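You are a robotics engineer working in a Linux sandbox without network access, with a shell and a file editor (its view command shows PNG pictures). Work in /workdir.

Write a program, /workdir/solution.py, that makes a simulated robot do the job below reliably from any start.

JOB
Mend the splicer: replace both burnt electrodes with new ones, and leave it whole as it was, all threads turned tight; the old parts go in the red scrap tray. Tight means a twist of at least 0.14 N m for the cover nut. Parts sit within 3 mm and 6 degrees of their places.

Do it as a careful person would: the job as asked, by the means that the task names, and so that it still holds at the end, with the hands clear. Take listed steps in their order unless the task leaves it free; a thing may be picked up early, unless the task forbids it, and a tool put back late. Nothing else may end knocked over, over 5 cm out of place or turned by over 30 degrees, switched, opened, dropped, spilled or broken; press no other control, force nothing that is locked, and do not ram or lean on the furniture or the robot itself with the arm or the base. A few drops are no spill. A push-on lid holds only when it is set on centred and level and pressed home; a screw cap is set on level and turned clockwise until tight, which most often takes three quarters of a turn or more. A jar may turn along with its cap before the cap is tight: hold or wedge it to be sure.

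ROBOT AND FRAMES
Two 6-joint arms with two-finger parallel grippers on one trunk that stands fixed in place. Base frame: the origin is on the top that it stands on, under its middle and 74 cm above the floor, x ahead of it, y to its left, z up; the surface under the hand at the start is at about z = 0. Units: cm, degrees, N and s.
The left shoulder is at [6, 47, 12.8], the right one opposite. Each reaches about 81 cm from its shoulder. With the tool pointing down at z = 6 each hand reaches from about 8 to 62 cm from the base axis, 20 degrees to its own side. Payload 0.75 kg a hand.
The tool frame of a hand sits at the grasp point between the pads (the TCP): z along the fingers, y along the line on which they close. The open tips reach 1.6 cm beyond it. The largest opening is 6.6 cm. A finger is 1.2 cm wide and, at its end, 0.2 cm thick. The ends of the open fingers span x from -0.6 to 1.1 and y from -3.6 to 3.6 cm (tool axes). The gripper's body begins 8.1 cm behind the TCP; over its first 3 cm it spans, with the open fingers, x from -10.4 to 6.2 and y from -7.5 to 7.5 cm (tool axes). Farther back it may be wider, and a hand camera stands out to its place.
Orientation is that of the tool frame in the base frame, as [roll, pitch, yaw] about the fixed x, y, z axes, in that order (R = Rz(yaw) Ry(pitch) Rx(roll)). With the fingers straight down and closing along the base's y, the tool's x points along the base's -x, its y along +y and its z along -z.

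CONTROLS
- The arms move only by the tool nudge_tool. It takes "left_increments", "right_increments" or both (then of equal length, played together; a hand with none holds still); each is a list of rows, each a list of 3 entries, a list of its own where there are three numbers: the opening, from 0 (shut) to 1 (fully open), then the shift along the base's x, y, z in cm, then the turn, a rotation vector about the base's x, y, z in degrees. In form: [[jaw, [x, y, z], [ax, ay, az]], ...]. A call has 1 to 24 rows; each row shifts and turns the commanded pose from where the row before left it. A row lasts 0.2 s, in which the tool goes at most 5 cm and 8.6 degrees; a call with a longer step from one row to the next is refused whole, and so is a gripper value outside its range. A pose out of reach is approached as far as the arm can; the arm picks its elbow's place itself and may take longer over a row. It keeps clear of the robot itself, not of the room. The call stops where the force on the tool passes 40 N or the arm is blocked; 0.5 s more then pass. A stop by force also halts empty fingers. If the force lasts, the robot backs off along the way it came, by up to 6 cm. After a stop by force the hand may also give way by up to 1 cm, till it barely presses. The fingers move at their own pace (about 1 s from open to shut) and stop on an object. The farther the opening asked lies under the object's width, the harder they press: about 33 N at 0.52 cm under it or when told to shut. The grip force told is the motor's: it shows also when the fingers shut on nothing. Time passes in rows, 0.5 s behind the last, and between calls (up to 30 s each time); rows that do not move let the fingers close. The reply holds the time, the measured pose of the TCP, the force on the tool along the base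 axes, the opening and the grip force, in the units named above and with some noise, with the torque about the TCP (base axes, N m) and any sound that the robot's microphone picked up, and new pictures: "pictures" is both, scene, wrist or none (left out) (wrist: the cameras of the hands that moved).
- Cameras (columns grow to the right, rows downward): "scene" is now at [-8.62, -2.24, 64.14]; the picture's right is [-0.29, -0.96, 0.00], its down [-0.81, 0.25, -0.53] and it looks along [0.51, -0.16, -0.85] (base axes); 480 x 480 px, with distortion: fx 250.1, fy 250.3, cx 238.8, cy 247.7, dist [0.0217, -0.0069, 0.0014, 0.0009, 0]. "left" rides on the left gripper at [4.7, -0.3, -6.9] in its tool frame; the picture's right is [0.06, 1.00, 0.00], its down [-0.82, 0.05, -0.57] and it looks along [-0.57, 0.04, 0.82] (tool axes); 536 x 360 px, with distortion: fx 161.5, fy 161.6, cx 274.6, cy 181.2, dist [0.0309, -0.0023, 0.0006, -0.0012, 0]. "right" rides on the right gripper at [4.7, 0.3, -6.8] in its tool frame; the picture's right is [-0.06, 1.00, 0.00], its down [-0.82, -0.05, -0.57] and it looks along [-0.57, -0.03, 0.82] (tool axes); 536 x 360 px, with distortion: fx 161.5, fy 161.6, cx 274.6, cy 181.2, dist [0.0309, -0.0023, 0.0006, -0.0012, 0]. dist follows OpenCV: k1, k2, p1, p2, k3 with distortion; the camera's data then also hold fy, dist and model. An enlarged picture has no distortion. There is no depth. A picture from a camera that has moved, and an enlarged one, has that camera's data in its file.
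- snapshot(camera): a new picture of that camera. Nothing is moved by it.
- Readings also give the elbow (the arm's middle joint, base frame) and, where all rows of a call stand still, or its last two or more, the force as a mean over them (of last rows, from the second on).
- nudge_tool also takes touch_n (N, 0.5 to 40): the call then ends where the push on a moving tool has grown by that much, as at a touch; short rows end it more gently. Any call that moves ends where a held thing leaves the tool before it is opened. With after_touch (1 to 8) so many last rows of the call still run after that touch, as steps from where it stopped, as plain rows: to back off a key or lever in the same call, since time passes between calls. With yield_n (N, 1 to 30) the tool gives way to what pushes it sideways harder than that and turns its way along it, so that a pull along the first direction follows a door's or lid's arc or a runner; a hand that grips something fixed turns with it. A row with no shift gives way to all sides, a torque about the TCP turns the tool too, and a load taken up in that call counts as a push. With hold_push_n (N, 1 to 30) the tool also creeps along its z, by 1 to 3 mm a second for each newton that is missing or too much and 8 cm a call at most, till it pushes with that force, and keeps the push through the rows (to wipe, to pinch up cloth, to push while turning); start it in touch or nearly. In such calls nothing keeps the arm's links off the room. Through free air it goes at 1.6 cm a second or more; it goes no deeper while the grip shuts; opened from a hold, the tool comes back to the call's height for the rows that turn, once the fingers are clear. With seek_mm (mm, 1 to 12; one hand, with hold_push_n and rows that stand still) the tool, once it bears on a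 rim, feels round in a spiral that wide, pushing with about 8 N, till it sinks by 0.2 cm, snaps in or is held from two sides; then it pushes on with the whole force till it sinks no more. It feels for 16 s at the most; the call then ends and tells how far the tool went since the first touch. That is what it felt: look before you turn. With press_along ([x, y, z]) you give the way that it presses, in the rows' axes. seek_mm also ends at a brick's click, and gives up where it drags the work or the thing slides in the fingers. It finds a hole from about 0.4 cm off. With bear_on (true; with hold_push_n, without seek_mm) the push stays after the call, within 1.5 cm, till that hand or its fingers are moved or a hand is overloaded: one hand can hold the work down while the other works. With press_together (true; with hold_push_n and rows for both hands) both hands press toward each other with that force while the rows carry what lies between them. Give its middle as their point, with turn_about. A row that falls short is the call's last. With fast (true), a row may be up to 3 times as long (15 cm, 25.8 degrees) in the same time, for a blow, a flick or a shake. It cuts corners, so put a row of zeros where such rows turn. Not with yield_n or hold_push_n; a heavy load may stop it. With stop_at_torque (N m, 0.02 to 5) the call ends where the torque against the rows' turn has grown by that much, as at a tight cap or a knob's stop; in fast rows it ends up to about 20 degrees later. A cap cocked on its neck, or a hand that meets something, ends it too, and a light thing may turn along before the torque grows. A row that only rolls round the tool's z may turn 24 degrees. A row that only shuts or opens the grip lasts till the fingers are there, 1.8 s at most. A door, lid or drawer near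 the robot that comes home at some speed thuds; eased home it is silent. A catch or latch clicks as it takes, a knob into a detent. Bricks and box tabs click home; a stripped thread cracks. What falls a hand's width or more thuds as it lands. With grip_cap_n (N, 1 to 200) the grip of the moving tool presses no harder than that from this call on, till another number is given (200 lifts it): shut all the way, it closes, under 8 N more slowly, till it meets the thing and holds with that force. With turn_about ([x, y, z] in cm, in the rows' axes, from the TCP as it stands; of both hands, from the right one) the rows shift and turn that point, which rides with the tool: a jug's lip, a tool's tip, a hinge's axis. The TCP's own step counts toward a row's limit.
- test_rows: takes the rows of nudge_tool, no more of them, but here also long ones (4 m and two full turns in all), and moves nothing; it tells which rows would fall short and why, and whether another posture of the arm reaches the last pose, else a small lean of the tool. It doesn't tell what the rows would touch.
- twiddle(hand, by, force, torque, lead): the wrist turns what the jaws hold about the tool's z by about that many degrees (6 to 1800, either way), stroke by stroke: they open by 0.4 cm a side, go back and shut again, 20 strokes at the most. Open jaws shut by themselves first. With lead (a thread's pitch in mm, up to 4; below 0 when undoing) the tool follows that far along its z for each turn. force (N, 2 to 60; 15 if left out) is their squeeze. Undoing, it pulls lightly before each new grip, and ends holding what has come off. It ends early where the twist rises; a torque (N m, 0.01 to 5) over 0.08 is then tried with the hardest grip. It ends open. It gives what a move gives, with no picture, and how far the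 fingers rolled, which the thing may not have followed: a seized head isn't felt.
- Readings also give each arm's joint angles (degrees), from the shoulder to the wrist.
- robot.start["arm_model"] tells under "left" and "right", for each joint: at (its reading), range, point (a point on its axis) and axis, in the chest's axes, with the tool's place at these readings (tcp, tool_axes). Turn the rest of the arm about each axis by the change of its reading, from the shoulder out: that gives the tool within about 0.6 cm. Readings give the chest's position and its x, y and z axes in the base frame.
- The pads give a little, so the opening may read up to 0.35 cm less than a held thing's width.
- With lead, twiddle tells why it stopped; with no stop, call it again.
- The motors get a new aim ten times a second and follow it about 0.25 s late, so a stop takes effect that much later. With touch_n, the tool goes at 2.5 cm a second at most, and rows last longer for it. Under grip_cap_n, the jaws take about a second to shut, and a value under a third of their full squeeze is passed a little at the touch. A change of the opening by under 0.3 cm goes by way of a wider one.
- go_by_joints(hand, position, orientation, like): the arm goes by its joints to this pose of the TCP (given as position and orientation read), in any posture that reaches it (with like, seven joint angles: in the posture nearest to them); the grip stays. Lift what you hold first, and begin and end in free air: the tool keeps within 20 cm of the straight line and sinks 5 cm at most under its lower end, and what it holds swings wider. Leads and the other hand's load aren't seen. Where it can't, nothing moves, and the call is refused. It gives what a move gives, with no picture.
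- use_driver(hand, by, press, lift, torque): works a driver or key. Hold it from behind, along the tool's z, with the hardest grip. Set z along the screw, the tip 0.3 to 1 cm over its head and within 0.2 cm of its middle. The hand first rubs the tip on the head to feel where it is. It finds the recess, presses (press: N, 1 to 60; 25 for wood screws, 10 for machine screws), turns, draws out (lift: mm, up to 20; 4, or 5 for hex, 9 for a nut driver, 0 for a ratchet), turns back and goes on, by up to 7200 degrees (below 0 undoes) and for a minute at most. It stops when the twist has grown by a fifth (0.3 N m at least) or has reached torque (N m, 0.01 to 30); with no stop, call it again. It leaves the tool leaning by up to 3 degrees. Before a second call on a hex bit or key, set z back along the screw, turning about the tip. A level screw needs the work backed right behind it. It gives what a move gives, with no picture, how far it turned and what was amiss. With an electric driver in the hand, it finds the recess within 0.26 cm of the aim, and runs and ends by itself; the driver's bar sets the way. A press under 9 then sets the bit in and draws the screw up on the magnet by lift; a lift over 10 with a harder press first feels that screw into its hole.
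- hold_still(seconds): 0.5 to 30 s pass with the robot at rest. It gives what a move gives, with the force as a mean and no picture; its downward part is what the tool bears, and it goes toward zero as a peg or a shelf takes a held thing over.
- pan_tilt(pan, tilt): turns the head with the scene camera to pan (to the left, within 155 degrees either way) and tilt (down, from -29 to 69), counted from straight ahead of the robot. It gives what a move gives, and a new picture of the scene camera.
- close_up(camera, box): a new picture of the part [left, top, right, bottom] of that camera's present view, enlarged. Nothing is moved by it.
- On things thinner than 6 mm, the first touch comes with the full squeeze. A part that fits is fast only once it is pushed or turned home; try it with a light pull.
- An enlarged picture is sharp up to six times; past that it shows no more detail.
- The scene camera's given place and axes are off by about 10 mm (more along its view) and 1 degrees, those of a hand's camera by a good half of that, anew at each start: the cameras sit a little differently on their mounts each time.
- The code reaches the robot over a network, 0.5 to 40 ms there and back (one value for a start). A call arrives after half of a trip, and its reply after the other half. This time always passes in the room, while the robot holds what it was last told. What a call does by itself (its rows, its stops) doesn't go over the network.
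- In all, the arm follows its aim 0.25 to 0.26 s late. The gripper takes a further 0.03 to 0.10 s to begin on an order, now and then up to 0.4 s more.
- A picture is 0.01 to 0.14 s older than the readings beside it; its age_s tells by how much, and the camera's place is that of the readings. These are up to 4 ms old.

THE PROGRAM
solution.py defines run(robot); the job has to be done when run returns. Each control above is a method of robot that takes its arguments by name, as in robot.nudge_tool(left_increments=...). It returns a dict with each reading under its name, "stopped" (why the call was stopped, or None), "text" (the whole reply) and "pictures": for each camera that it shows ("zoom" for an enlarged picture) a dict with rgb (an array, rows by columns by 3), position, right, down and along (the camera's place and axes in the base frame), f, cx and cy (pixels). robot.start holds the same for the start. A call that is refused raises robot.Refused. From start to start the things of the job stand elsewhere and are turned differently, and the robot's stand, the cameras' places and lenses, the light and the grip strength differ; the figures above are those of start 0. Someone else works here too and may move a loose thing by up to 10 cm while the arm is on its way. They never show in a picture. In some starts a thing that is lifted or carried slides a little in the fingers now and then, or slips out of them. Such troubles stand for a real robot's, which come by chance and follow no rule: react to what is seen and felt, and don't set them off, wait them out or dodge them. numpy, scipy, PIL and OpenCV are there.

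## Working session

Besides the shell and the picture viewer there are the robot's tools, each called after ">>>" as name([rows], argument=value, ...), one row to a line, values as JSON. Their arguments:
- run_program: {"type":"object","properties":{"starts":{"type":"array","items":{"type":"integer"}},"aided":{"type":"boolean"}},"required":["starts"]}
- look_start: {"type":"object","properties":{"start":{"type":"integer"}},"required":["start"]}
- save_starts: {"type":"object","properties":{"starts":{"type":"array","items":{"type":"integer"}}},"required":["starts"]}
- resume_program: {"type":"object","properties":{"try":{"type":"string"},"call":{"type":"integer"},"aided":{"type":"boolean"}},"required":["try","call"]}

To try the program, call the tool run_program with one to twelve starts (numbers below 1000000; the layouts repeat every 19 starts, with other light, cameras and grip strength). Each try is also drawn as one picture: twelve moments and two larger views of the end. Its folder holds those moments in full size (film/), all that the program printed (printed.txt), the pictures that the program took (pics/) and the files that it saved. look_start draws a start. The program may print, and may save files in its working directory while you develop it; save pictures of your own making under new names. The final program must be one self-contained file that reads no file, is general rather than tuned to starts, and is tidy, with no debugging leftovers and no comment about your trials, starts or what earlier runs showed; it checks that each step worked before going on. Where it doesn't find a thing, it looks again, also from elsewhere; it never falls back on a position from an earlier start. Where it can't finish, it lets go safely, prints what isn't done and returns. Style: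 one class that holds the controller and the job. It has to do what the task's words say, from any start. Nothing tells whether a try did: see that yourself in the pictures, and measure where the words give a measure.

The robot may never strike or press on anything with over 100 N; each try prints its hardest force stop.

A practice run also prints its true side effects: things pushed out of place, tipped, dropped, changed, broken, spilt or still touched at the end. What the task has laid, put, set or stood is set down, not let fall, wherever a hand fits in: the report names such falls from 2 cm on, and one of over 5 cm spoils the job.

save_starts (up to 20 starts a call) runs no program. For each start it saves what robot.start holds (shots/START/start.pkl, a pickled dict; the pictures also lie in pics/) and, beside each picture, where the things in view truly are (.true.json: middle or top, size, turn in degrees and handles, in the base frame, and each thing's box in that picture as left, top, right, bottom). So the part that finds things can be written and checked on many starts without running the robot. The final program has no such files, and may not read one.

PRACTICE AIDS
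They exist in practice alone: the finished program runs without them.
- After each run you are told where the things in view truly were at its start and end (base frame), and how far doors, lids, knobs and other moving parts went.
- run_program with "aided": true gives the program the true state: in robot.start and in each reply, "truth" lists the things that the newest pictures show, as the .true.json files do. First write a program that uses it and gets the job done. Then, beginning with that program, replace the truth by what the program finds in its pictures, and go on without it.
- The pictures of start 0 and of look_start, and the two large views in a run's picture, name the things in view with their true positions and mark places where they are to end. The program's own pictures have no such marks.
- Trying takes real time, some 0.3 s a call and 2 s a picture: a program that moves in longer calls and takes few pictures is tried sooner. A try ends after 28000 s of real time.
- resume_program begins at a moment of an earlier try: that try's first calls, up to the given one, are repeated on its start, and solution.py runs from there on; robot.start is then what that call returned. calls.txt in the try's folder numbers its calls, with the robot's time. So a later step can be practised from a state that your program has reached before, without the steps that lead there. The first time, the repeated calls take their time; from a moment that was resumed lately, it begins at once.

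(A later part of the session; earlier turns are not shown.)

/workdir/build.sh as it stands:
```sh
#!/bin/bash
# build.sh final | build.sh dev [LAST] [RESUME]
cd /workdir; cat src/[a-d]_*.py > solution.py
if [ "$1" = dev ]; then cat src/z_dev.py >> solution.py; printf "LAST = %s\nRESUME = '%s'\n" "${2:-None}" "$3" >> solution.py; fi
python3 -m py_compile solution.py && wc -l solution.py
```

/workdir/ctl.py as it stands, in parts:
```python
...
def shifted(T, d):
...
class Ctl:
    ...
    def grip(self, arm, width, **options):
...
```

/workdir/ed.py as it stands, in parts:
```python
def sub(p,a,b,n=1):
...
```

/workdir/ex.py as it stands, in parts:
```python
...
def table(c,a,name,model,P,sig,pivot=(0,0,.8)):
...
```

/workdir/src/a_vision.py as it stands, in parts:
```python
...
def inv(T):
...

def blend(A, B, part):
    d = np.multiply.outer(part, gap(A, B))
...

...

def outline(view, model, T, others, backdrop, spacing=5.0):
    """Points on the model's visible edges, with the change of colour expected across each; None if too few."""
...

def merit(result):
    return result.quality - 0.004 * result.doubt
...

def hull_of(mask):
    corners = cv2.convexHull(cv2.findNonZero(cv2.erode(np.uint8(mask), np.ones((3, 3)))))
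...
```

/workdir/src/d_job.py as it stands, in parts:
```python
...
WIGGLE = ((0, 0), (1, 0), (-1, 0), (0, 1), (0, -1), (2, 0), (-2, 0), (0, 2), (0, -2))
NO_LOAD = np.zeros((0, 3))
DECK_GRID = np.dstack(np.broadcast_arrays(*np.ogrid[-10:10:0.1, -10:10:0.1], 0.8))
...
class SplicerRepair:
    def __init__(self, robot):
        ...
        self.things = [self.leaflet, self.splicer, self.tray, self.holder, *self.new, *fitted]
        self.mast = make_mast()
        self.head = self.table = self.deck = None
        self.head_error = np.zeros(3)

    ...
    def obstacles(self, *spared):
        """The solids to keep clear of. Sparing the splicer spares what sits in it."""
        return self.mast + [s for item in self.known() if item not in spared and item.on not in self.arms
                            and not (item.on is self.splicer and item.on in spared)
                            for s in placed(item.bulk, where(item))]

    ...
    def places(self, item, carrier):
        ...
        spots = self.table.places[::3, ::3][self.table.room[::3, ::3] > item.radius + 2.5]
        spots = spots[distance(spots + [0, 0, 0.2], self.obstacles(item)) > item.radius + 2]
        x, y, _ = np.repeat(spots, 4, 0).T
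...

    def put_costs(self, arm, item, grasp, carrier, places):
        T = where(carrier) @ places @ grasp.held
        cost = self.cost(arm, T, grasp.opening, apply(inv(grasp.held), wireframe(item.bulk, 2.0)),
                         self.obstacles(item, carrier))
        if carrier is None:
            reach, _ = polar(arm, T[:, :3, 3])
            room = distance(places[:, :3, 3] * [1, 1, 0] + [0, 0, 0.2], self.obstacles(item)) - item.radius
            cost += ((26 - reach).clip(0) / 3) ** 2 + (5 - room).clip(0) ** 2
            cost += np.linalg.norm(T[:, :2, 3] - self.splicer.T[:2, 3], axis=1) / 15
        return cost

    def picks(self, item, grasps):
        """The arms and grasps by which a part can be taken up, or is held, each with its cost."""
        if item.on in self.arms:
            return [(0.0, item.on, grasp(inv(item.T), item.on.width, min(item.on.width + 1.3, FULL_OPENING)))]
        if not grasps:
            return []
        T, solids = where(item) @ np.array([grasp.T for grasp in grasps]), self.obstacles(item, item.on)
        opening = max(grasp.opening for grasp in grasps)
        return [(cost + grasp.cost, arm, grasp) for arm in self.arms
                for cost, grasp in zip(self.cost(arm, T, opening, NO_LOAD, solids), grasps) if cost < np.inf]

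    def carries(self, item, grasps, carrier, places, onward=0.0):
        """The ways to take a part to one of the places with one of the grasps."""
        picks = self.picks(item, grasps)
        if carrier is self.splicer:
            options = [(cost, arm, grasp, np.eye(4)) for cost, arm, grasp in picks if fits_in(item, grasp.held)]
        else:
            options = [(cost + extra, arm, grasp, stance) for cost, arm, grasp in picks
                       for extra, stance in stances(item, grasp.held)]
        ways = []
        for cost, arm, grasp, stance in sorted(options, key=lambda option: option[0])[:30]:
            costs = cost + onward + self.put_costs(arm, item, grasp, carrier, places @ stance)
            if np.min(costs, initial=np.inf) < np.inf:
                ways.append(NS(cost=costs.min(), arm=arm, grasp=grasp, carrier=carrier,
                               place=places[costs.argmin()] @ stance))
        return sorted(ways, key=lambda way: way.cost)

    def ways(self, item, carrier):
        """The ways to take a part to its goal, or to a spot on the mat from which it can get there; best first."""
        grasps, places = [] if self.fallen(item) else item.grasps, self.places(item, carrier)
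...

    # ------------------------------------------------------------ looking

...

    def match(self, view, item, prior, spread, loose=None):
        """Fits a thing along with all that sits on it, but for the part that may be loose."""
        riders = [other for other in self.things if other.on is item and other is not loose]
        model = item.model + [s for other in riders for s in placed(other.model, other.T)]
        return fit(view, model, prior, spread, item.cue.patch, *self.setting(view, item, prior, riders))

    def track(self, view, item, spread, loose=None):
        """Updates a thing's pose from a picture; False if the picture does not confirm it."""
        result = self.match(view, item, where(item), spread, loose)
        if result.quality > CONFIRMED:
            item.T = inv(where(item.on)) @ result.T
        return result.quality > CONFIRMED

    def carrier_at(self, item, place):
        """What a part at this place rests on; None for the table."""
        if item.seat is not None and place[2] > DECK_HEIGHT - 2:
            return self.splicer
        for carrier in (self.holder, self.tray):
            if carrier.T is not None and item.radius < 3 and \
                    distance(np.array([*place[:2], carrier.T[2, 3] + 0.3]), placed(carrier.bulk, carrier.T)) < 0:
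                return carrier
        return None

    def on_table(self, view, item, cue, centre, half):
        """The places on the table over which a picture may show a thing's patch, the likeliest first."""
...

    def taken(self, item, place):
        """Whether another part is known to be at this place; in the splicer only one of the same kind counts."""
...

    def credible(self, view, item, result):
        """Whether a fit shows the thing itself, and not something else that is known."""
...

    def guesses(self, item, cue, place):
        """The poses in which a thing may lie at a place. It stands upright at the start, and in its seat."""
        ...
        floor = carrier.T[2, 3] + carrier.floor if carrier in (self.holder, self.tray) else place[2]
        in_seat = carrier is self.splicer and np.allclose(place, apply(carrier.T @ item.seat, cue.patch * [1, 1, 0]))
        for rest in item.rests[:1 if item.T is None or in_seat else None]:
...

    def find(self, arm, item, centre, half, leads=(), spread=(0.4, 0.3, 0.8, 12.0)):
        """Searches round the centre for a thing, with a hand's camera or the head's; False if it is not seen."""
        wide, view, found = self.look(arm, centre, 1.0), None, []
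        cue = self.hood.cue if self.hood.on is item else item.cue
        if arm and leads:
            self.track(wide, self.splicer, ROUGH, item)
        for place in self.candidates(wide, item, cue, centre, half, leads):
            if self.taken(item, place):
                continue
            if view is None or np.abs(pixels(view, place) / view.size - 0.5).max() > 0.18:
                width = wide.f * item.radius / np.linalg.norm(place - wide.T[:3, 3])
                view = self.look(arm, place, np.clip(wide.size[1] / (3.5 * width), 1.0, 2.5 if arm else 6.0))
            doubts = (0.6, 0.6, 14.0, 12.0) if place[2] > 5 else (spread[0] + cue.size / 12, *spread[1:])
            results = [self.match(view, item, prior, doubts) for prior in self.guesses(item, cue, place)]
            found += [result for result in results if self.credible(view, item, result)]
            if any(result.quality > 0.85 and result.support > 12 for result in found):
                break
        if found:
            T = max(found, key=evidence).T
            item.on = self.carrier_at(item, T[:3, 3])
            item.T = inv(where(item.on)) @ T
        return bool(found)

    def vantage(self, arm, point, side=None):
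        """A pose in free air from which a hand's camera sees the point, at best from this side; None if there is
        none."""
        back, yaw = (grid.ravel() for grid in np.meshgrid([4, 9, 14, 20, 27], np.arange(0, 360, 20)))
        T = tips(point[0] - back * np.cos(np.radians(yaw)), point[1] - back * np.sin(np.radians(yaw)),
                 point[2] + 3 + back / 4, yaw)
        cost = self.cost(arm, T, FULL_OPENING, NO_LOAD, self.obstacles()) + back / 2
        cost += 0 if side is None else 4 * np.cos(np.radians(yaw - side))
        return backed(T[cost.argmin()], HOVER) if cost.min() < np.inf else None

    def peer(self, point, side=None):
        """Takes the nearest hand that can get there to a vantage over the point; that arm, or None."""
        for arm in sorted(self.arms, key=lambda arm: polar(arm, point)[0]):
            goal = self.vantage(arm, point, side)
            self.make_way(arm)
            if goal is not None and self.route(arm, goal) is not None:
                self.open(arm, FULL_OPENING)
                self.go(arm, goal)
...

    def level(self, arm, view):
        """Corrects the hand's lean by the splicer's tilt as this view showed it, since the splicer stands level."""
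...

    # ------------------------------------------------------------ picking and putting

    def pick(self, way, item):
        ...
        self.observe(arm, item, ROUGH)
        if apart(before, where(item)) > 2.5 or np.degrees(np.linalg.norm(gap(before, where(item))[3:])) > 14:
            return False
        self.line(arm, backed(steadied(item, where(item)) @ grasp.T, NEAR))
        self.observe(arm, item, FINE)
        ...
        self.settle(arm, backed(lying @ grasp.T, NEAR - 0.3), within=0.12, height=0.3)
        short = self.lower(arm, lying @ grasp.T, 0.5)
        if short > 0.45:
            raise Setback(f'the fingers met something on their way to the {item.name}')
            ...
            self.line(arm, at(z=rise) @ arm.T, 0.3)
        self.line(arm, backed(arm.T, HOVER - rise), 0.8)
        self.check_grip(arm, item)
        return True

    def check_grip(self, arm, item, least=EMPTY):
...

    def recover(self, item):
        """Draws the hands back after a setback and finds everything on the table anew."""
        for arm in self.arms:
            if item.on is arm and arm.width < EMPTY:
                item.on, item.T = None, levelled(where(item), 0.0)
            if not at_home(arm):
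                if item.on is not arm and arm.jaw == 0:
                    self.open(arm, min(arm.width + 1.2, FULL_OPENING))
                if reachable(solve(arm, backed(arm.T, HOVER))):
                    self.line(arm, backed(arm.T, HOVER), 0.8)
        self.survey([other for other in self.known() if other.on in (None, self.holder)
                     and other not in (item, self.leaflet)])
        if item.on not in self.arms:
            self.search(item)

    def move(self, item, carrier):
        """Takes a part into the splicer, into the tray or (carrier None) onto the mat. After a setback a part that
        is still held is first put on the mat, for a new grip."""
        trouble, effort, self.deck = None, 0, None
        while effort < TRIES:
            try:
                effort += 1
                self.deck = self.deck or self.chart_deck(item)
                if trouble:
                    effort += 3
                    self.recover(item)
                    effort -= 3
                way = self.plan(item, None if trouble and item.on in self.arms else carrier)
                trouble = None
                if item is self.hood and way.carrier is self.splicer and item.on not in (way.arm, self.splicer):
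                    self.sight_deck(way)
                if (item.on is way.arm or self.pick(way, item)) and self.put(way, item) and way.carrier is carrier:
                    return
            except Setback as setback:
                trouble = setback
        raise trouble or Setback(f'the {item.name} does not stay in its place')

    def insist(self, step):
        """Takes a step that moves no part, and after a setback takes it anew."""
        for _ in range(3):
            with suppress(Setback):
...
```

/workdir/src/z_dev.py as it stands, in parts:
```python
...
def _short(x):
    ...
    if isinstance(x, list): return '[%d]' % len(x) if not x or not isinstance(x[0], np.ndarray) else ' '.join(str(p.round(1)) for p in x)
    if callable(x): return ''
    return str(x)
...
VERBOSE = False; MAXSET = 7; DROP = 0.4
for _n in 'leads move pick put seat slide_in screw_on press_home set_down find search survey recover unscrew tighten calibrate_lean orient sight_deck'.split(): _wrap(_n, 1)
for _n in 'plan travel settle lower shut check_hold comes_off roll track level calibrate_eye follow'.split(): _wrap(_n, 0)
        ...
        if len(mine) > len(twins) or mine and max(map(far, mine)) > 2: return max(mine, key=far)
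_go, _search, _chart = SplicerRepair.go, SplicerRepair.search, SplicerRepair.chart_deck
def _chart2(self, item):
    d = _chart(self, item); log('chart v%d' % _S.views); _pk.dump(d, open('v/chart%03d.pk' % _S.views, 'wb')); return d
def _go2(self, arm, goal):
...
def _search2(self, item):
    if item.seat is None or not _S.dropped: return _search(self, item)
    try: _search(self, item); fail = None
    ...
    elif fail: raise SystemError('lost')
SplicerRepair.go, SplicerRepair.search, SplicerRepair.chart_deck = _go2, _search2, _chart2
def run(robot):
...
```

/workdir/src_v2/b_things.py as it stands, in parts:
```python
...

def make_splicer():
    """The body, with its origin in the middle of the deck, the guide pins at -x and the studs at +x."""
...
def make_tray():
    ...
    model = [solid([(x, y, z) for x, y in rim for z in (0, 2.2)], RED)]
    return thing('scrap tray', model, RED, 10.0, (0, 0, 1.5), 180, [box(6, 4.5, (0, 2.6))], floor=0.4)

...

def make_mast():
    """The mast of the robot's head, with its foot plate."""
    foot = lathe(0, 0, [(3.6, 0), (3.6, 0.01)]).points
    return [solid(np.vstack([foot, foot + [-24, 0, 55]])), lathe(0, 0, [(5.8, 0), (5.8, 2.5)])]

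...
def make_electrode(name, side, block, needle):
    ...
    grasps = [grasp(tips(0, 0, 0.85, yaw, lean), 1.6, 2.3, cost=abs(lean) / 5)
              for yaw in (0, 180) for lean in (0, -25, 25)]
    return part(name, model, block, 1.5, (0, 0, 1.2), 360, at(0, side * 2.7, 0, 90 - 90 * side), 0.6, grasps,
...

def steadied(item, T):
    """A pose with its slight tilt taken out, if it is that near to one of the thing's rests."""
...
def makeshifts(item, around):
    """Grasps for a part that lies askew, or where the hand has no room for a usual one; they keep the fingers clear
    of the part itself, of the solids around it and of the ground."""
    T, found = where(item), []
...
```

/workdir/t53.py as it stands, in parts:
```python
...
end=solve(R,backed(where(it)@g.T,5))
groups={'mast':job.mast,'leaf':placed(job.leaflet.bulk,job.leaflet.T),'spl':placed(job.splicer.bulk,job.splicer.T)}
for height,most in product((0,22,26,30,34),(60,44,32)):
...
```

```bash
cd /workdir && cp -r src src_v3 && cat > e1.py <<'EOF'
from ed import *

# ---------------- vision
sub(V, '''def blend(A, B, part):''', '''def shifted(A, B):
    """Whether two poses differ by more than a camera's error."""
    return apart(A, B) > 2.5 or np.degrees(np.linalg.norm(gap(A, B)[3:])) > 14


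def sketch(T):
    """A key that poses share if they are much alike."""
    return tuple((T[:3] * [5, 5, 5, 0.5]).round().flat)


def blend(A, B, part):''')
sub(V, '''def outline(view, model, T, others''', '''def in_sight(eye, points, solids):
    """For each point whether the solids leave it in sight of the eye."""
    return cast([(solids, pose(-eye))], points - eye)[0] > 1


def landing(eye, point, lift, solids):
    """Where a thing stands, on the solids or the table, if its middle is this high and in line with the point."""
    heights = np.arange(16, -0.1, -0.2)
    feet = eye + np.outer((heights + lift - eye[2]) / (point - eye)[2], point - eye) - [0, 0, lift]
    return feet[np.argmax((distance(feet, solids) < 0) | (heights < 0.1))]


def outline(view, model, T, others''')
sub(V, '''def merit(result):''', '''def unevenness(view, T):
    """How much fine pattern the picture shows on a small level patch round this pose."""
    ticks = np.linspace(-0.46, 0.46, 13)
    patch = apply(T, np.stack(np.broadcast_arrays(ticks[:, None], ticks, 0.0), -1))
    light = features(sample(cv2.GaussianBlur(view.rgb, (0, 0), 1.0), pixels(view, patch)))[..., 0]
    return (light - cv2.GaussianBlur(light, (0, 0), 2)).std()


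def merit(result):''')
sub(V, '''def hull_of(mask):''', '''def changes(before, after):
    """Points in line with the patches in which two pictures from one place differ, the clearest first."""
    change = differences(*(features(cv2.GaussianBlur(view.rgb, (0, 0), 0.7)) for view in (before, after)))
    change = cv2.GaussianBlur((change / 0.4).clip(0, 1) ** 2, (0, 0), 2)
    count, labels, _, middles = cv2.connectedComponentsWithStats(np.uint8(change > 0.1))
    order = sorted(range(1, count), key=lambda label: -change[labels == label].max())
    return apply(after.T, rays(after, middles[order]))


def hull_of(mask):''')

# ---------------- things
sub(B, '''    return thing('scrap tray', model, RED, 10.0, (0, 0, 1.5), 180, [box(6, 4.5, (0, 2.6))], floor=0.4)''',
'''    walls = [box(*sides, (0, 2.4)) for s in (-1, 1) for sides in (((s * 5.4, s * 9), 8), (9, (s * 3.9, s * 8)))]
    return thing('scrap tray', model, RED, 10.0, (0, 0, 1.5), 180, [box(6, 4.5, (0, 2.6))], floor=0.4, walls=walls)''')
sub(B, '''def make_mast():
    """The mast of the robot's head, with its foot plate."""
    foot = lathe(0, 0, [(3.6, 0), (3.6, 0.01)]).points
    return [solid(np.vstack([foot, foot + [-24, 0, 55]])), lathe(0, 0, [(5.8, 0), (5.8, 2.5)])]''',
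'''def make_stand(arms):
    """The mast of the robot's head, and the foot plates of that and of the arms."""
    foot, plate = lathe(0, 0, [(3.6, 0), (3.6, 0.01)]).points, [lathe(0, 0, [(10.4, 0), (10.4, 1.2)])]
    return [solid(np.vstack([foot, foot + [-24, 0, 55]])), lathe(0, 0, [(5.8, 0), (5.8, 2.5)]),
            *(s for arm in arms for s in placed(plate, at(*arm.shoulder[:2], yaw=22.5)))]''')
sub(B, '''for yaw in (0, 180) for lean in (0, -25, 25)]''', '''for yaw in (0, 180) for lean in (0, -25, 25, -40)]''')
sub(B, '''def steadied(item, T):''', '''def grounded(item, T, eye):
    """A pose slid along the line of sight from the eye, till the thing stands upright on the table."""
    sight, stance = T[:3, 3] - eye, standing(item, levelled(T)[:3, :3])
    return pose(eye + sight * (stance[2, 3] - eye[2]) / sight[2], stance[:3, :3])


def steadied(item, T):''')
sub(B, '''    """Grasps for a part that lies askew, or where the hand has no room for a usual one; they keep the fingers clear
    of the part itself, of the solids around it and of the ground."""''',
'''    """Grasps for a loose part, however it lies; they keep the fingers clear of the part itself, of the solids around
    it and of the ground."""''')

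# ---------------- job
sub(D, '''        self.mast = make_mast()
        self.head = self.table = self.deck = None
''', '''        self.stand = make_stand(self.arms)
        self.head = self.table = self.outset = None
        self.misses, self.finds = [], []
''')
sub(D, '''        return self.mast + [s for item in self.known() if item not in spared and item.on not in self.arms
                            and not (item.on is self.splicer and item.on in spared)
                            for s in placed(item.bulk, where(item))]''',
'''        return self.stand + [s for item in self.known() if item not in spared and item.on not in self.arms
                             and not (item.on is self.splicer and item.on in spared)
                             for s in placed(item.bulk, where(item))]''')
sub(D, '''spots[distance(spots + [0, 0, 0.2], self.obstacles(item)) > item.radius + 2]''', '''spots[distance(spots + [0, 0, 0.2], self.obstacles()) > item.radius + 2]''')
s = open(D).read()
a, b = s.index('    def put_costs('), s.index('    # ------------------------------------------------------------ looking')
s = s[:a] + '''    def put_costs(self, arm, item, grasp, carrier, places):
        T = where(carrier) @ places @ grasp.held
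        cost = self.cost(arm, T, grasp.opening, apply(inv(grasp.held), wireframe(item.bulk, 2.0)),
                         self.obstacles(item, carrier))
        if carrier is self.tray:
            cost[self.cost(arm, T, grasp.opening, NO_LOAD, placed(carrier.walls, carrier.T)) == np.inf] = np.inf
        if carrier is None:
            reach, _ = polar(arm, T[:, :3, 3])
            room = distance(places[:, :3, 3] * [1, 1, 0] + [0, 0, 0.2], self.obstacles(item)) - item.radius
            cost += ((26 - reach).clip(0) / 3) ** 2 + (5 - room).clip(0) ** 2
            cost += np.linalg.norm(T[:, :2, 3] - self.splicer.T[:2, 3], axis=1) / 15
        return cost

    def pick_costs(self, arm, item, grasps):
        """What it costs to take a part up by each of these grasps; more along a line on which the fingers missed."""
        T = where(item) @ np.array([grasp.T for grasp in grasps])
        cost = self.cost(arm, T, max(grasp.opening for grasp in grasps), NO_LOAD, self.obstacles(item, item.on))
        return cost + [grasp.cost for grasp in grasps] + sum(5 * (abs(T[:, :3, 1] @ line) > 0.9) for line in self.misses)

    def picks(self, item, carrier):
        """The arms and grasps by which a part can be taken up for this goal, or is held, each with its cost. It takes
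        a usual grasp to get it out of the splicer or into it."""
        if item.on in self.arms:
            return [(0.0, item.on, grasp(inv(item.T), item.on.width, min(item.on.width + 1.3, FULL_OPENING)))]
        if self.seated(item) or carrier is self.splicer:
            grasps = [] if self.fallen(item) else item.grasps
        else:
            grasps = makeshifts(item, self.detail(item) if item.on is self.splicer else [])
        picks = [(cost, arm, option) for arm in self.arms if grasps
                 for cost, option in zip(self.pick_costs(arm, item, grasps), grasps) if cost < np.inf]
        picks.sort(key=lambda pick: -pick[0])
        return list({(arm.name, sketch(option.held)): (cost, arm, option) for cost, arm, option in picks}.values())

    def carries(self, item, carrier, places, sequels=None):
        """The ways to take a part to one of the places. Each has its stops, where an arm must be able to get, and these
        begin with that of the place's sequel."""
        picks, sequels = self.picks(item, carrier), sequels or [NS(cost=0.0, stops=[])] * len(places)
        if carrier is self.splicer:
            options = [(cost, arm, grasp, np.eye(4)) for cost, arm, grasp in picks if fits_in(item, grasp.held)]
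        else:
            options = [(cost + extra, arm, grasp, stance) for cost, arm, grasp in picks
                       for extra, stance in stances(item, grasp.held)]
        for cost, arm, grasp, stance in sorted(options, key=lambda option: option[0])[:40]:
            first = [] if item.on is arm else [(arm, where(item) @ grasp.T)]
            ends = places @ stance
            for put, place, goal, sequel in zip(self.put_costs(arm, item, grasp, carrier, ends), ends,
                                                where(carrier) @ ends @ grasp.held, sequels):
                if put < np.inf:
                    yield NS(cost=cost + put + sequel.cost, arm=arm, grasp=grasp, carrier=carrier, place=place,
                             stops=[*sequel.stops, (arm, goal), *first])

    def relays(self, item, carrier):
        """The ways to take a part to a spot on the mat, from which a hand can take it on to its goal."""
        spots, places, sequels = self.places(item, None), self.places(item, carrier), {}
        for arm, grasp in product(self.arms, item.grasps):
            last = self.put_costs(arm, item, grasp, carrier, places)
            if last.min() < np.inf and self.can_approach(arm, where(carrier) @ places[last.argmin()] @ grasp.held):
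                for k, cost in enumerate(self.put_costs(arm, item, grasp, None, spots) + last.min() + grasp.cost + 2):
                    if cost < (sequels[k].cost if k in sequels else np.inf):
                        sequels[k] = NS(cost=cost, stops=[(arm, spots[k] @ grasp.T)])
        return list(self.carries(item, None, spots[list(sequels)], list(sequels.values())))

    def ways(self, item, carrier):
        """The ways to take a part to its goal, or to a spot from which it can get there; the best first."""
        direct = sorted(self.carries(item, carrier, self.places(item, carrier)), key=lambda way: way.cost)
        yield from (way for way in direct if way.cost < 10)
        others = [way for way in direct if way.cost >= 10] + (self.relays(item, carrier) if carrier else [])
        yield from sorted(others, key=lambda way: way.cost)

    def plan(self, item, carrier):
        """The best way on which the arms can get to all its stops."""
        barred = set()
        for way in self.ways(item, carrier):
            stops = {(arm.name, sketch(goal)): (arm, goal) for arm, goal in way.stops}
            if len(barred) < 300 and barred.isdisjoint(stops):
                failed = next((key for key, stop in stops.items() if not self.can_approach(*stop)), None)
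                if failed is None:
                    return way
                barred.add(failed)
        raise Setback(f'there is no way to take the {item.name} to its place')

''' + s[b:]

a, b = s.index('    def match('), s.index('    def carrier_at(')
s = s[:a] + '''    def match(self, view, item, prior, spread, loose=None):
        """Fits a thing along with all that sits on it, but for the part that may be loose. Which way up a loose nut
        stands shows by its hole."""
        riders = [other for other in self.things if other.on is item and other is not loose]
        model = item.model + [s for other in riders for s in placed(other.model, other.T)]
        result = fit(view, model, prior, spread, item.cue.patch, *self.setting(view, item, prior, riders))
        if item in self.nuts and view.fingers and item.on not in self.arms and abs(up := result.T[2, 2]) > 0.9 \\
                and apart(result.T, self.splicer.T @ item.seat) > 1:
            result.quality *= (unevenness(view, result.T @ pose(item.cue.patch * (up > 0))) < 0.06) == (up > 0)
        return result

    def track(self, view, item, spread, loose=None):
        """Updates a thing's pose from a picture; False if the picture does not confirm it."""
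        result = self.match(view, item, where(item), spread, loose)
        if result.doubt > 8:
            result = max(result, self.match(view, item, result.T, spread, loose), key=lambda found: found.quality)
        if result.quality > CONFIRMED:
            item.T = inv(where(item.on)) @ result.T
        return result.quality > CONFIRMED

''' + s[b:]

a, b = s.index('    def on_table('), s.index('    def taken(')
s = s[:a] + '''    def over_table(self, places):
        """Those of the places that lie within the table's outline."""
        cells = np.round(places[:, :2] - self.table.places[0, 0, :2]).astype(int).clip(0, len(self.table.top) - 1)
        return places[self.table.top[cells[:, 0], cells[:, 1]]]

    def on_table(self, view, item, cue, centre, half):
        """The places on the table over which a picture may show a thing's patch, the likeliest first."""
        places = self.over_table(blobs(view, cue, np.r_[centre[:2], cue.patch[2] - item.corners[:, 2].min()], half))
        screens = [(other.bulk, inv(view.T) @ other.T) for other in (self.leaflet, self.splicer)
                   if other is not item and other.T is not None]
        depth = apply(inv(view.T), places)[:, 2]
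        return places[cast(screens, rays(view, pixels(view, places)))[0] > depth + 2] * [1, 1, 0]

    def candidates(self, view, item, cue, centre, half, leads):
        """The places round the centre at which a thing may stand, the likeliest first."""
        places = self.on_table(view, item, cue, centre, half)
        if item.T is not None:
            last = apply(where(item), cue.patch)
            last[2] = apply(where(item), item.corners)[:, 2].min() if item.on is self.splicer else 0.0
            ranks = np.r_[np.arange(len(places)), 1.5] + np.r_[np.linalg.norm(places - last, axis=1).clip(0, 14), 0]
            places = np.vstack([places, last])[np.argsort(ranks)]
        places = np.vstack([*leads, places[:14]])
        if item in self.new and self.holder.T is not None:
            grid = list(product(np.linspace(-3.6, 3.6, 7), np.linspace(-3, 3, 6), [0]))
            places = np.vstack([places, apply(self.holder.T, grid)])
        return places[np.linalg.norm(places[:, :2] - centre[:2], axis=1) < half]

''' + s[b:]

a, b = s.index('    def credible('), s.index('    def guesses(')
s = s[:a] + '''    def credible(self, view, item, result, centre):
        """Whether a fit in a search round the centre shows the thing itself, and not something else that is known."""
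        if result.quality < (0.76 if item in self.new + self.burnt else 0.6) or self.taken(item, result.T[:3, 3]):
            return False
        carrier = self.carrier_at(item, result.T[:3, 3])
        if item.seat is None or carrier is self.splicer:
            return True
        if carrier is self.holder:
            return item in self.new or self.carrier_at(item, centre) is carrier
        return novelty(view, item.model, result.T, *self.setting(view, item, result.T)) > 0.35

''' + s[b:]

a, b = s.index('    def find('), s.index('    def level(')
s = s[:a] + '''    def find(self, arm, item, centre, half, leads=(), spread=(0.4, 0.3, 0.8, 12.0)):
        """Searches round the centre for a thing, with a hand's camera or the head's, and first at the leads; False if
        it is not seen."""
        wide, view, found = self.look(arm, centre, 1.0), None, []
        cue = self.hood.cue if self.hood.on is item else item.cue
        if self.carrier_at(item, centre) is self.splicer and leads:
            before = self.splicer.T
            self.track(wide, self.splicer, ROUGH, item)
            leads = apply(self.splicer.T @ inv(before), leads)
        for place in self.candidates(wide, item, cue, centre, half, leads):
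            if self.taken(item, place):
                continue
            if view is None or np.abs(pixels(view, place) / view.size - 0.5).max() > 0.18:
                width = wide.f * item.radius / np.linalg.norm(place - wide.T[:3, 3])
                view = self.look(arm, place, np.clip(wide.size[1] / (3.5 * width), 1.0, 2.5 if arm else 6.0))
            doubts = (0.6, 0.6, 14.0, 12.0) if place[2] > 5 else (spread[0] + cue.size / 12, *spread[1:])
            results = [self.match(view, item, prior, doubts) for prior in self.guesses(item, cue, place)]
            found += [result for result in results if self.credible(view, item, result, centre)]
            if any(result.quality > 0.85 and result.support > 12 for result in found):
                break
        if found:
            T = max(found, key=evidence).T
            if arm is None and item.seat is None:
                T = grounded(item, T, wide.T[:3, 3])
            item.on = self.carrier_at(item, T[:3, 3])
            item.T = inv(where(item.on)) @ T
        return bool(found)

    def vantage(self, arm, point, side=None):
        """A pose in free air from which a hand's camera sees the point, at best from this side; None if there is
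        none."""
        back, yaw = (grid.ravel() for grid in np.meshgrid([4, 9, 14, 20, 27], np.arange(0, 360, 20)))
        T = tips(point[0] - back * np.cos(np.radians(yaw)), point[1] - back * np.sin(np.radians(yaw)),
                 point[2] + 3 + back / 4, yaw)
        cost = self.cost(arm, T, FULL_OPENING, NO_LOAD, self.obstacles()) + back / 2
        cost += 50 * ~in_sight(point, (backed(T, HOVER) @ arm.eye)[:, :3, 3], self.obstacles())
        cost += 0 if side is None else 4 * np.cos(np.radians(yaw - side))
        return backed(T[cost.argmin()], HOVER) if cost.min() < np.inf else None

    def peer(self, point, side=None):
        """Takes the nearest hand that can get there to a vantage over the point; that arm, or None."""
        for arm in sorted(self.arms, key=lambda arm: polar(arm, point)[0]):
            goal = self.vantage(arm, point, side)
            self.make_way(arm)
            if goal is not None and self.route(arm, goal) is not None:
                self.open(arm, FULL_OPENING)
                self.go(arm, goal)
                return arm
        return None

    def search(self, item):
        """Looks for a thing with the head's camera, and then with the hands' from one place after another."""
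        self.make_way()
        if self.find(None, item, self.table.middle, 75) and item.on is not self.splicer and not self.fallen(item):
            return
        last = self.table.middle if item.T is None else where(item)[:3, 3]
        points = self.table.places[10::20, 10::20][self.table.top[10::20, 10::20]]
        points = sorted(points, key=lambda point: np.linalg.norm(point - last))[:10]
        close = [] if item.T is None else [(last + [0, 0, 1], side) for side in SIDES]
        for point, side in close + [(point + [0, 0, 12], None) for point in points]:
            arm = self.peer(point, side)
            if arm and self.find(arm, item, point, 18):
                return
        raise Setback(f'the {item.name} is nowhere to be seen')

    def survey(self, things):
        """Charts the table with the head's camera, and notes where it shows these things. A part that has not moved
        keeps the finer pose that it had."""
        self.make_way()
        self.head = make_view(self.listen(self.robot.pan_tilt(pan=0, tilt=69))['pictures']['scene'])
        self.head.T[:3, 3] -= self.head_error
        view = self.look(None, np.zeros(3), 1.0)
        mat, places = chart(view, mat_mask(view), np.array([10.0, 0.0, 0.0]), 70, 1.0)
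        top = hull_of(mat > 0.5)
        self.table = NS(places=places, top=top, middle=places[top].mean(0),
                        room=cv2.distanceTransform(np.uint8(mat > 0.3), cv2.DIST_L2, 5))
        self.leaflet.T = silhouette_fit(view, self.leaflet.model, paper_mask(view, places[top]),
                                        places[::8, ::8][top[::8, ::8]])
        for item in things:
            before = NS(on=item.on, T=item.T)
            self.find(None, item, *((self.table.middle, 75) if item.T is None else (where(item)[:3, 3], 14)))
            if item.seat is not None and not shifted(where(before), where(item)):
                item.on, item.T = before.on, before.T

    def observe(self, arm, item, spread):
        """Updates the pose of a thing before the hand, and of what it sits on. If the splicer or the tray is not where
        it was, the hand's camera searches round that place. Returns the picture."""
        view = self.look(arm)
        root = self.splicer if self.seated(item) else item
        for other in (self.tray, self.holder, self.splicer):
            if spread is ROUGH and other is not root and other.T is not None and apart(other.T, where(item)) < 10:
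                self.track(view, other, ROUGH, item)
        loose = None if spread is ROUGH or item is self.hood else item
        if not self.track(view, root, FALLEN if self.fallen(root) else spread, loose) \\
                and not (spread is ROUGH and root.seat is None and self.find(arm, root, root.T[:3, 3], 13)):
            raise Setback(f'the {root.name} is not where it was')
        if root is self.splicer:
            self.level(arm, view)
        if root is not item and not self.track(view, item, (0.25, 0.2, 1.5, 3.0)):
            raise Setback(f'the {item.name} is not seen in the splicer')
        return view

''' + s[b:]

a = s.index('    # ------------------------------------------------------------ picking and putting')
s = s[:a] + '''    # ------------------------------------------------------------ looking for a lost part

    def glance(self, item):
        """What the head's camera shows of the table, and of the deck on a grid that rides with the splicer. With that
        go the camera's place in the splicer's frame, the part's place, and how far each cell lies from the part."""
        self.make_way()
        view = self.look(None, self.splicer.T[:3, 3], 4.5)
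        view.T = inv(self.match(view, self.splicer, self.splicer.T, ROUGH).T) @ view.T
        uv = pixels(view, DECK_GRID)
        own = [(item.model, inv(view.T) @ item.T)] if item.on is self.splicer else []
        clear = np.isinf(cast(own, rays(view, uv).reshape(-1, 3))[0]).reshape(uv.shape[:2])
        return NS(table=self.look(None, np.zeros(3), 1.0), eye=view.T[:3, 3], place=where(item)[:3, 3],
                  deck=sample(features(cv2.GaussianBlur(view.rgb, (0, 0), 1.0)), uv),
                  margin=cv2.distanceTransform(np.uint8(clear), cv2.DIST_L2, 3) / 10)

    def leads(self, item):
        """Where a part may have come to lie, by what has changed since its move began: on the deck, and elsewhere. Near
        the place that it left, a change counts only if it is more than its shadow would make."""
        then, now = self.outset, self.glance(item)
        solids = [s for other in self.known() if other not in (item, self.tray) for s in placed(other.model, where(other))]
        change = (differences(then.deck, now.deck) / np.interp(then.margin, [2, 3], [1.2, 0.3])).clip(0, 1) ** 2
        cells = DECK_GRID[peaks(cv2.GaussianBlur(change * (then.margin > 0.3), (0, 0), 5), 15, 0.25)][:4]
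        near, far = (self.over_table(np.reshape([landing(eye, point, item.cue.patch[2] / 2, solids) for point in points],
                                                (-1, 3)))
                     for eye, points in ((apply(self.splicer.T, now.eye), apply(self.splicer.T, cells)),
                                         (self.head.T[:3, 3], changes(then.table, now.table))))
        return ([foot for foot in near if self.carrier_at(item, foot) is self.splicer],
                [foot for foot in (*far, *near) if foot[2] < 6 and np.hypot(*(foot - then.place)[:2]) > item.radius + 1])

    def hidden(self, item):
        """The free places on the table that the head's camera cannot see, those nearest to the part first."""
        places, solids = self.table.places[self.table.top] + [0, 0, 0.8], self.obstacles(item)
        places = places[(distance(places, solids) > 0.5) & ~in_sight(self.head.T[:3, 3], places, solids)]
        return sorted(places * [1, 1, 0], key=lambda place: np.linalg.norm(place - where(item)[:3, 3]))

    def retrieve(self, item, dropped):
        """Looks for a part with the hands' cameras: where something has changed, where it was, and where the head's
        camera cannot see. A spot that has twice led to nothing good comes last."""
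        inside, outside = self.leads(item)
        inside.append(apply(self.splicer.T @ item.seat, item.cue.patch * [1, 1, 0]))

        def spot(place):
            return (inside[0], 14, inside) if self.carrier_at(item, place) is self.splicer else (place, 13, [])

        spots = [] if dropped else [spot(where(item)[:3, 3])]
        spots += [(place, item.radius + 3, [place]) for place in spaced(outside, 3)[:5]]
        spots += [other for other in map(spot, spaced([inside[0], self.outset.place], 0))
                  if dropped or np.linalg.norm(other[0] - spots[0][0]) > 1]
        spots += [(place, 7, []) for place in spaced(self.hidden(item), 8)[:6]]
        spots.sort(key=lambda spot: sum(np.linalg.norm(spot[0] - place) < 3 for place in self.finds) > 1)
        for (place, half, leads), side in product(spots, SIDES):
            arm = self.peer(place + [0, 0, item.cue.patch[2]], side)
            if arm and self.find(arm, item, place, half, leads, (0.8, 0.3, 0.8, 12.0)):
                self.finds.append(place)
                return True
        return False

''' + s[a:]
open(D, 'w').write(s)
EOF
python3 e1.py
```

```text
(no output)
```

```bash
cd /workdir && cat > e2.py <<'EOF'
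from ed import *
sub(V, '''def blend(A, B, part):''', '''def spaced(points, least):
    """The points, without those that lie nearer than this to an earlier one."""
    kept = []
    for point in points:
        if all(np.linalg.norm((point - other)[:3]) > least for other in kept):
            kept.append(point)
    return kept


def blend(A, B, part):''')
sub(B, '''def make_splicer():''', '''def foot(item, T):
    """The place under a thing's patch, if the thing stands at this pose."""
    return apply(T, item.cue.patch * [1, 1, 0])


def make_splicer():''')
sub(B, '''    foot, plate = lathe(0, 0, [(3.6, 0), (3.6, 0.01)]).points, [lathe(0, 0, [(10.4, 0), (10.4, 1.2)])]
    return [solid(np.vstack([foot, foot + [-24, 0, 55]])), lathe''', '''    root, plate = lathe(0, 0, [(3.6, 0), (3.6, 0.01)]).points, [lathe(0, 0, [(10.4, 0), (10.4, 1.2)])]
    return [solid(np.vstack([root, root + [-24, 0, 55]])), lathe''')
sub(D, '''np.allclose(place, apply(carrier.T @ item.seat, cue.patch * [1, 1, 0]))''', '''np.allclose(place, foot(item, carrier.T @ item.seat))''')
sub(D, '''NO_LOAD = np.zeros((0, 3))''', '''SIDES = (None, 0, 120, 240)
NO_LOAD = np.zeros((0, 3))''')
s = open(D).read()
a, b = s.index('    def glance('), s.index('    # ------------------------------------------------------------ picking and putting')
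s = s[:a] + '''    def glance(self, item):
        """What the head's camera shows of the table, and of the deck on a grid that rides with the splicer. With that
        go the camera's place in the splicer's frame, the part's place, and how far each cell lies from the part."""
        self.make_way()
        view = self.look(None, self.splicer.T[:3, 3], 4.5)
        view.T = inv(self.match(view, self.splicer, self.splicer.T, ROUGH).T) @ view.T
        uv = pixels(view, DECK_GRID)
        own = [(item.model, inv(view.T) @ item.T)] if item.on is self.splicer else []
        clear = np.isinf(cast(own, rays(view, uv).reshape(-1, 3))[0]).reshape(uv.shape[:2])
        return NS(table=self.look(None, np.zeros(3), 1.0), eye=view.T[:3, 3], place=foot(item, where(item)),
                  deck=sample(features(cv2.GaussianBlur(view.rgb, (0, 0), 1.0)), uv),
                  margin=cv2.distanceTransform(np.uint8(clear), cv2.DIST_L2, 3).clip(0, 100) / 10)

    def landings(self, item, eye, points):
        """The places at which a part stands, if the eye sees it in line with one of these points."""
        solids = [s for other in self.known() if other not in (item, self.tray)
                  for s in placed(other.model, where(other))]
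        places = [landing(eye, point, item.cue.patch[2] / 2, solids) for point in points]
        return list(self.over_table(np.reshape(places, (-1, 3))))

    def leads(self, item):
        """Where a part may have come to lie, by what has changed since its move began: on the deck (in the splicer's
        frame, and its seat last), and elsewhere. Near the place that it left, a change must be more than a shadow."""
        then, now = self.outset, self.glance(item)
        change = (differences(then.deck, now.deck) / np.interp(then.margin, [2, 3], [1.2, 0.3])).clip(0, 1) ** 2
        cells = DECK_GRID[peaks(cv2.GaussianBlur(change * (then.margin > 0.3), (0, 0), 5), 15, 0.25)][:4]
        near = self.landings(item, apply(self.splicer.T, now.eye), apply(self.splicer.T, cells))
        far = self.landings(item, self.head.T[:3, 3], changes(then.table, now.table))
        inside = [apply(inv(self.splicer.T), place) for place in near if self.carrier_at(item, place) is self.splicer]
        outside = [place for place in far + near if place[2] < 6 and np.linalg.norm(place - then.place) > item.radius + 1]
        return inside + [foot(item, item.seat)], spaced(outside, 3)[:5]

    def hidden(self, item):
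        """A few free places on the table that the head's camera cannot see, those nearest to the part first."""
        places, solids = self.table.places[self.table.top] + [0, 0, 0.8], self.obstacles(item)
        places = places[(distance(places, solids) > 0.5) & ~in_sight(self.head.T[:3, 3], places, solids)] * [1, 1, 0]
        return spaced(places[np.argsort(np.linalg.norm(places - where(item)[:3, 3], axis=1))], 8)[:6]

    def retrieve(self, item, dropped):
        """Looks for a part with the hands' cameras: where something has changed, where it was, and where the head's
        camera cannot see; False if it is not seen. A spot at which it was twice found in vain comes last."""
        inside, outside = self.leads(item)
        groups = (([] if dropped else [foot(item, where(item))], 13), (outside, item.radius + 3),
                  ([apply(self.splicer.T, inside[0]), self.outset.place], 13), (self.hidden(item), 7))
        spots = spaced([np.r_[place, half] for places, half in groups for place in places], 2)
        spots.sort(key=lambda spot: sum(np.linalg.norm(spot[:3] - place) < 3 for place in self.finds) > 1)
        for spot, side in product(spots, SIDES):
            place, half = spot[:3], spot[3]
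            leads = list(apply(self.splicer.T, inside)) if self.carrier_at(item, place) is self.splicer else [place]
            arm = self.peer(place + [0, 0, item.cue.patch[2]], side)
            if arm and self.find(arm, item, place, half, leads, (0.8, 0.3, 0.8, 12.0)):
                self.finds.append(place)
                return True
        return False

''' + s[b:]
open(D, 'w').write(s)

sub(D, '''        if apart(before, where(item)) > 2.5 or np.degrees(np.linalg.norm(gap(before, where(item))[3:])) > 14:
            return False
''', '''        if shifted(before, where(item)) or self.pick_costs(arm, item, [grasp])[0] == np.inf:
            return False
''')
sub(D, '''        short = self.lower(arm, lying @ grasp.T, 0.5)
''', '''        self.misses.append(arm.T[:3, 1])
        short = self.lower(arm, lying @ grasp.T, 0.5)
''')
sub(D, '''        self.line(arm, backed(arm.T, HOVER - rise), 0.8)
        self.check_grip(arm, item)
''', '''        self.line(arm, backed(arm.T, HOVER - rise), 0.8)
        self.check_grip(arm, item)
        self.misses.clear()
''')
s = open(D).read()
a, b = s.index('    def recover('), s.index('    def insist(')
s = s[:a] + '''    def recover(self, item):
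        """Draws the hands back after a setback and finds everything on the table anew."""
        dropped = item.on in self.arms and item.on.width < EMPTY
        if dropped:
            item.on, item.T = None, levelled(where(item), 0.0)
        for arm in self.arms:
            if not at_home(arm):
                if item.on is not arm and arm.jaw == 0:
                    self.open(arm, min(arm.width + 1.2, FULL_OPENING))
                if reachable(solve(arm, backed(arm.T, HOVER))):
                    self.line(arm, backed(arm.T, HOVER), 0.8)
        self.survey([other for other in self.known() if other.on in (None, self.holder)
                     and other not in (item, self.leaflet)])
        if item.on not in self.arms and not (self.outset and self.retrieve(item, dropped)):
            self.search(item)

    def move(self, item, carrier):
        """Takes a part into the splicer, into the tray or (carrier None) onto the mat. After a setback a part that
        is still held is first put on the mat, for a new grip."""
        trouble, effort, self.misses, self.finds = None, 0, [], []
        while effort < TRIES:
            try:
                effort += 1
                if trouble:
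                    effort += 3
                    self.recover(item)
                    effort -= 3
                self.outset = self.outset or self.glance(item)
                way = self.plan(item, None if trouble and item.on in self.arms else carrier)
                trouble = None
                if item is self.hood and way.carrier is self.splicer and item.on not in (way.arm, self.splicer):
                    self.sight_deck(way)
                if (item.on is way.arm or self.pick(way, item)) and self.put(way, item):
                    self.outset = None
                    if way.carrier is carrier:
                        return
            except Setback as setback:
                trouble = setback
        raise trouble or Setback(f'the {item.name} does not stay in its place')

''' + s[b:]
open(D, 'w').write(s)

sub(Z, "_go, _search, _chart = SplicerRepair.go, SplicerRepair.search, SplicerRepair.chart_deck", "_go, _search, _chart = SplicerRepair.go, SplicerRepair.recover, SplicerRepair.glance")
sub(Z, "SplicerRepair.go, SplicerRepair.search, SplicerRepair.chart_deck = _go2, _search2, _chart2", "SplicerRepair.go, SplicerRepair.recover, SplicerRepair.glance = _go2, _search2, _chart2")
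sub(Z, "_pk.dump(d, open('v/chart%03d.pk' % _S.views, 'wb'))", "_pk.dump(NS(**{k: v for k, v in vars(d).items() if k != 'table'}), open('v/chart%03d.pk' % _S.views, 'wb'))")
sub(Z, "for _n in 'leads move", "for _n in 'leads retrieve move")
sub(Z, "    if callable(x): return ''", "    if isinstance(x, tuple) and x and isinstance(x[0], list): return ' | '.join(_short(y) for y in x)\n    if callable(x): return ''")
sub(Z, "    if item.seat is None or not _S.dropped: return _search(self, item)", "    if item.seat is None or not _S.dropped or item.on in self.arms and item.on.width >= EMPTY: return _search(self, item)")
EOF
python3 e2.py && ./build.sh dev && awk 'length>120{print FILENAME": "FNR": "length}' src/[a-d]_*.py; sed -i 's/job.mast/job.stand/' t36.py t50.py t53.py; grep -n "self.deck\|\.mast" src/*.py
```

```text
1983 solution.py
src/d_job.py: 275: 121
src/d_job.py: 619: 122
```

```bash
cd /workdir && cat > e3.py <<'EOF'
from ed import *
sub(D, '''        then, now = self.outset, self.glance(item)
''', '''        now = self.glance(item)
        then = self.outset = self.outset or now
''')
sub(D, "if item.on not in self.arms and not (self.outset and self.retrieve(item, dropped)):", "if item.on not in self.arms and (item.seat is None or not self.retrieve(item, dropped)):")
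sub(D, '''        outside = [place for place in far + near if place[2] < 6 and np.linalg.norm(place - then.place) > item.radius + 1]
''', '''        outside = [place for place in far + near
                   if place[2] < 6 and np.linalg.norm(place - then.place) > item.radius + 1]
''')
sub(D, '''        return cost + [grasp.cost for grasp in grasps] + sum(5 * (abs(T[:, :3, 1] @ line) > 0.9) for line in self.misses)
''', '''        misses = sum(np.abs(T[:, :3, 1] @ line) > 0.9 for line in self.misses)
        return cost + [grasp.cost for grasp in grasps] + 5 * misses
''')
EOF
python3 e3.py
cat > t60.py <<'EOF'
from t36 import *
def prep(path):
    job=state_job(path); job.misses=[]; job.finds=[]
    job.robot=NS(test_rows=lambda **k:{'text':''}); job.make_way=lambda arm=None:None
    for a in job.arms: a.q=solve(a,a.home); a.T=a.home; a.aim=a.q; a.width=3
    n=[0]; ca=job.can_approach
    def c(*a): n[0]+=1; return ca(*a)
    job.can_approach=c; job.n=n
    return job
def desc(w): return '%s %.1f grasp %s w%.1f to %s %s'%(w.arm.name,w.cost,six(w.grasp.T@pose(TIPS,DOWN)).round(1),w.grasp.width,w.carrier and w.carrier.name,six(w.place).round())
def chain(job,it,carrier):
    for k in range(4):
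        t=time.time(); job.n[0]=0
        try: w=job.plan(it,carrier)
        except Setback as e: print('   FAIL',e,job.n,'%.0fs'%(time.time()-t)); return
        print('  ',it.name,desc(w),job.n,'%.0fs'%(time.time()-t),flush=True)
        it.on,it.T=w.carrier,w.place
        if w.carrier is carrier: return
if __name__=='__main__':
    job=prep(glob.glob('runs/043_start50/state08_*')[0])
    for it in job.burnt: chain(job,it,job.tray)
    for it in job.new: chain(job,it,job.splicer)
EOF
python3 t60.py
```

```text
   first burnt electrode right 48.9 grasp [  0.    0.    0.8   0.  -25.    0. ] w1.6 to None [ 3. 14.  0.  0.  0. 90.] [13] 2s
   first burnt electrode left 3.1 grasp [ 0.  -0.   0.3  0.   0.  90. ] w1.2 to scrap tray [ -2.  -1.   0.   0.   0. -60.] [2] 1s
   second burnt electrode right 51.9 grasp [  0.    0.    0.8  39.   -0.  175.7] w1.6 to None [  3.  14.   0.  -0.  -0. -90.] [13] 2s
   second burnt electrode left 4.5 grasp [  0.    0.    0.3  -0.   -0.  -90. ] w1.2 to scrap tray [  2.   1.   0.   0.   0. 120.] [2] 1s
   first new electrode left 64.3 grasp [ 0.  -0.   0.3 -0.   0.  90. ] w1.2 to None [ 3. 14.  0.  0.  0. 90.] [11] 4s
   first new electrode right 37.4 grasp [  0.    0.    0.8   0.  -25.    0. ] w1.6 to splicer [0. 3. 0. 0. 0. 0.] [8] 3s
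   second new electrode left 57.6 grasp [ 0.  -0.   0.3 -0.   0.  90. ] w1.2 to None [  3.  14.   0.  -0.  -0. -90.] [10] 2s
   second new electrode right 40.1 grasp [  0.    0.    0.8  39.   -0.  175.7] w1.6 to splicer [  0.  -3.   0.   0.   0. 180.] [7] 1s
```

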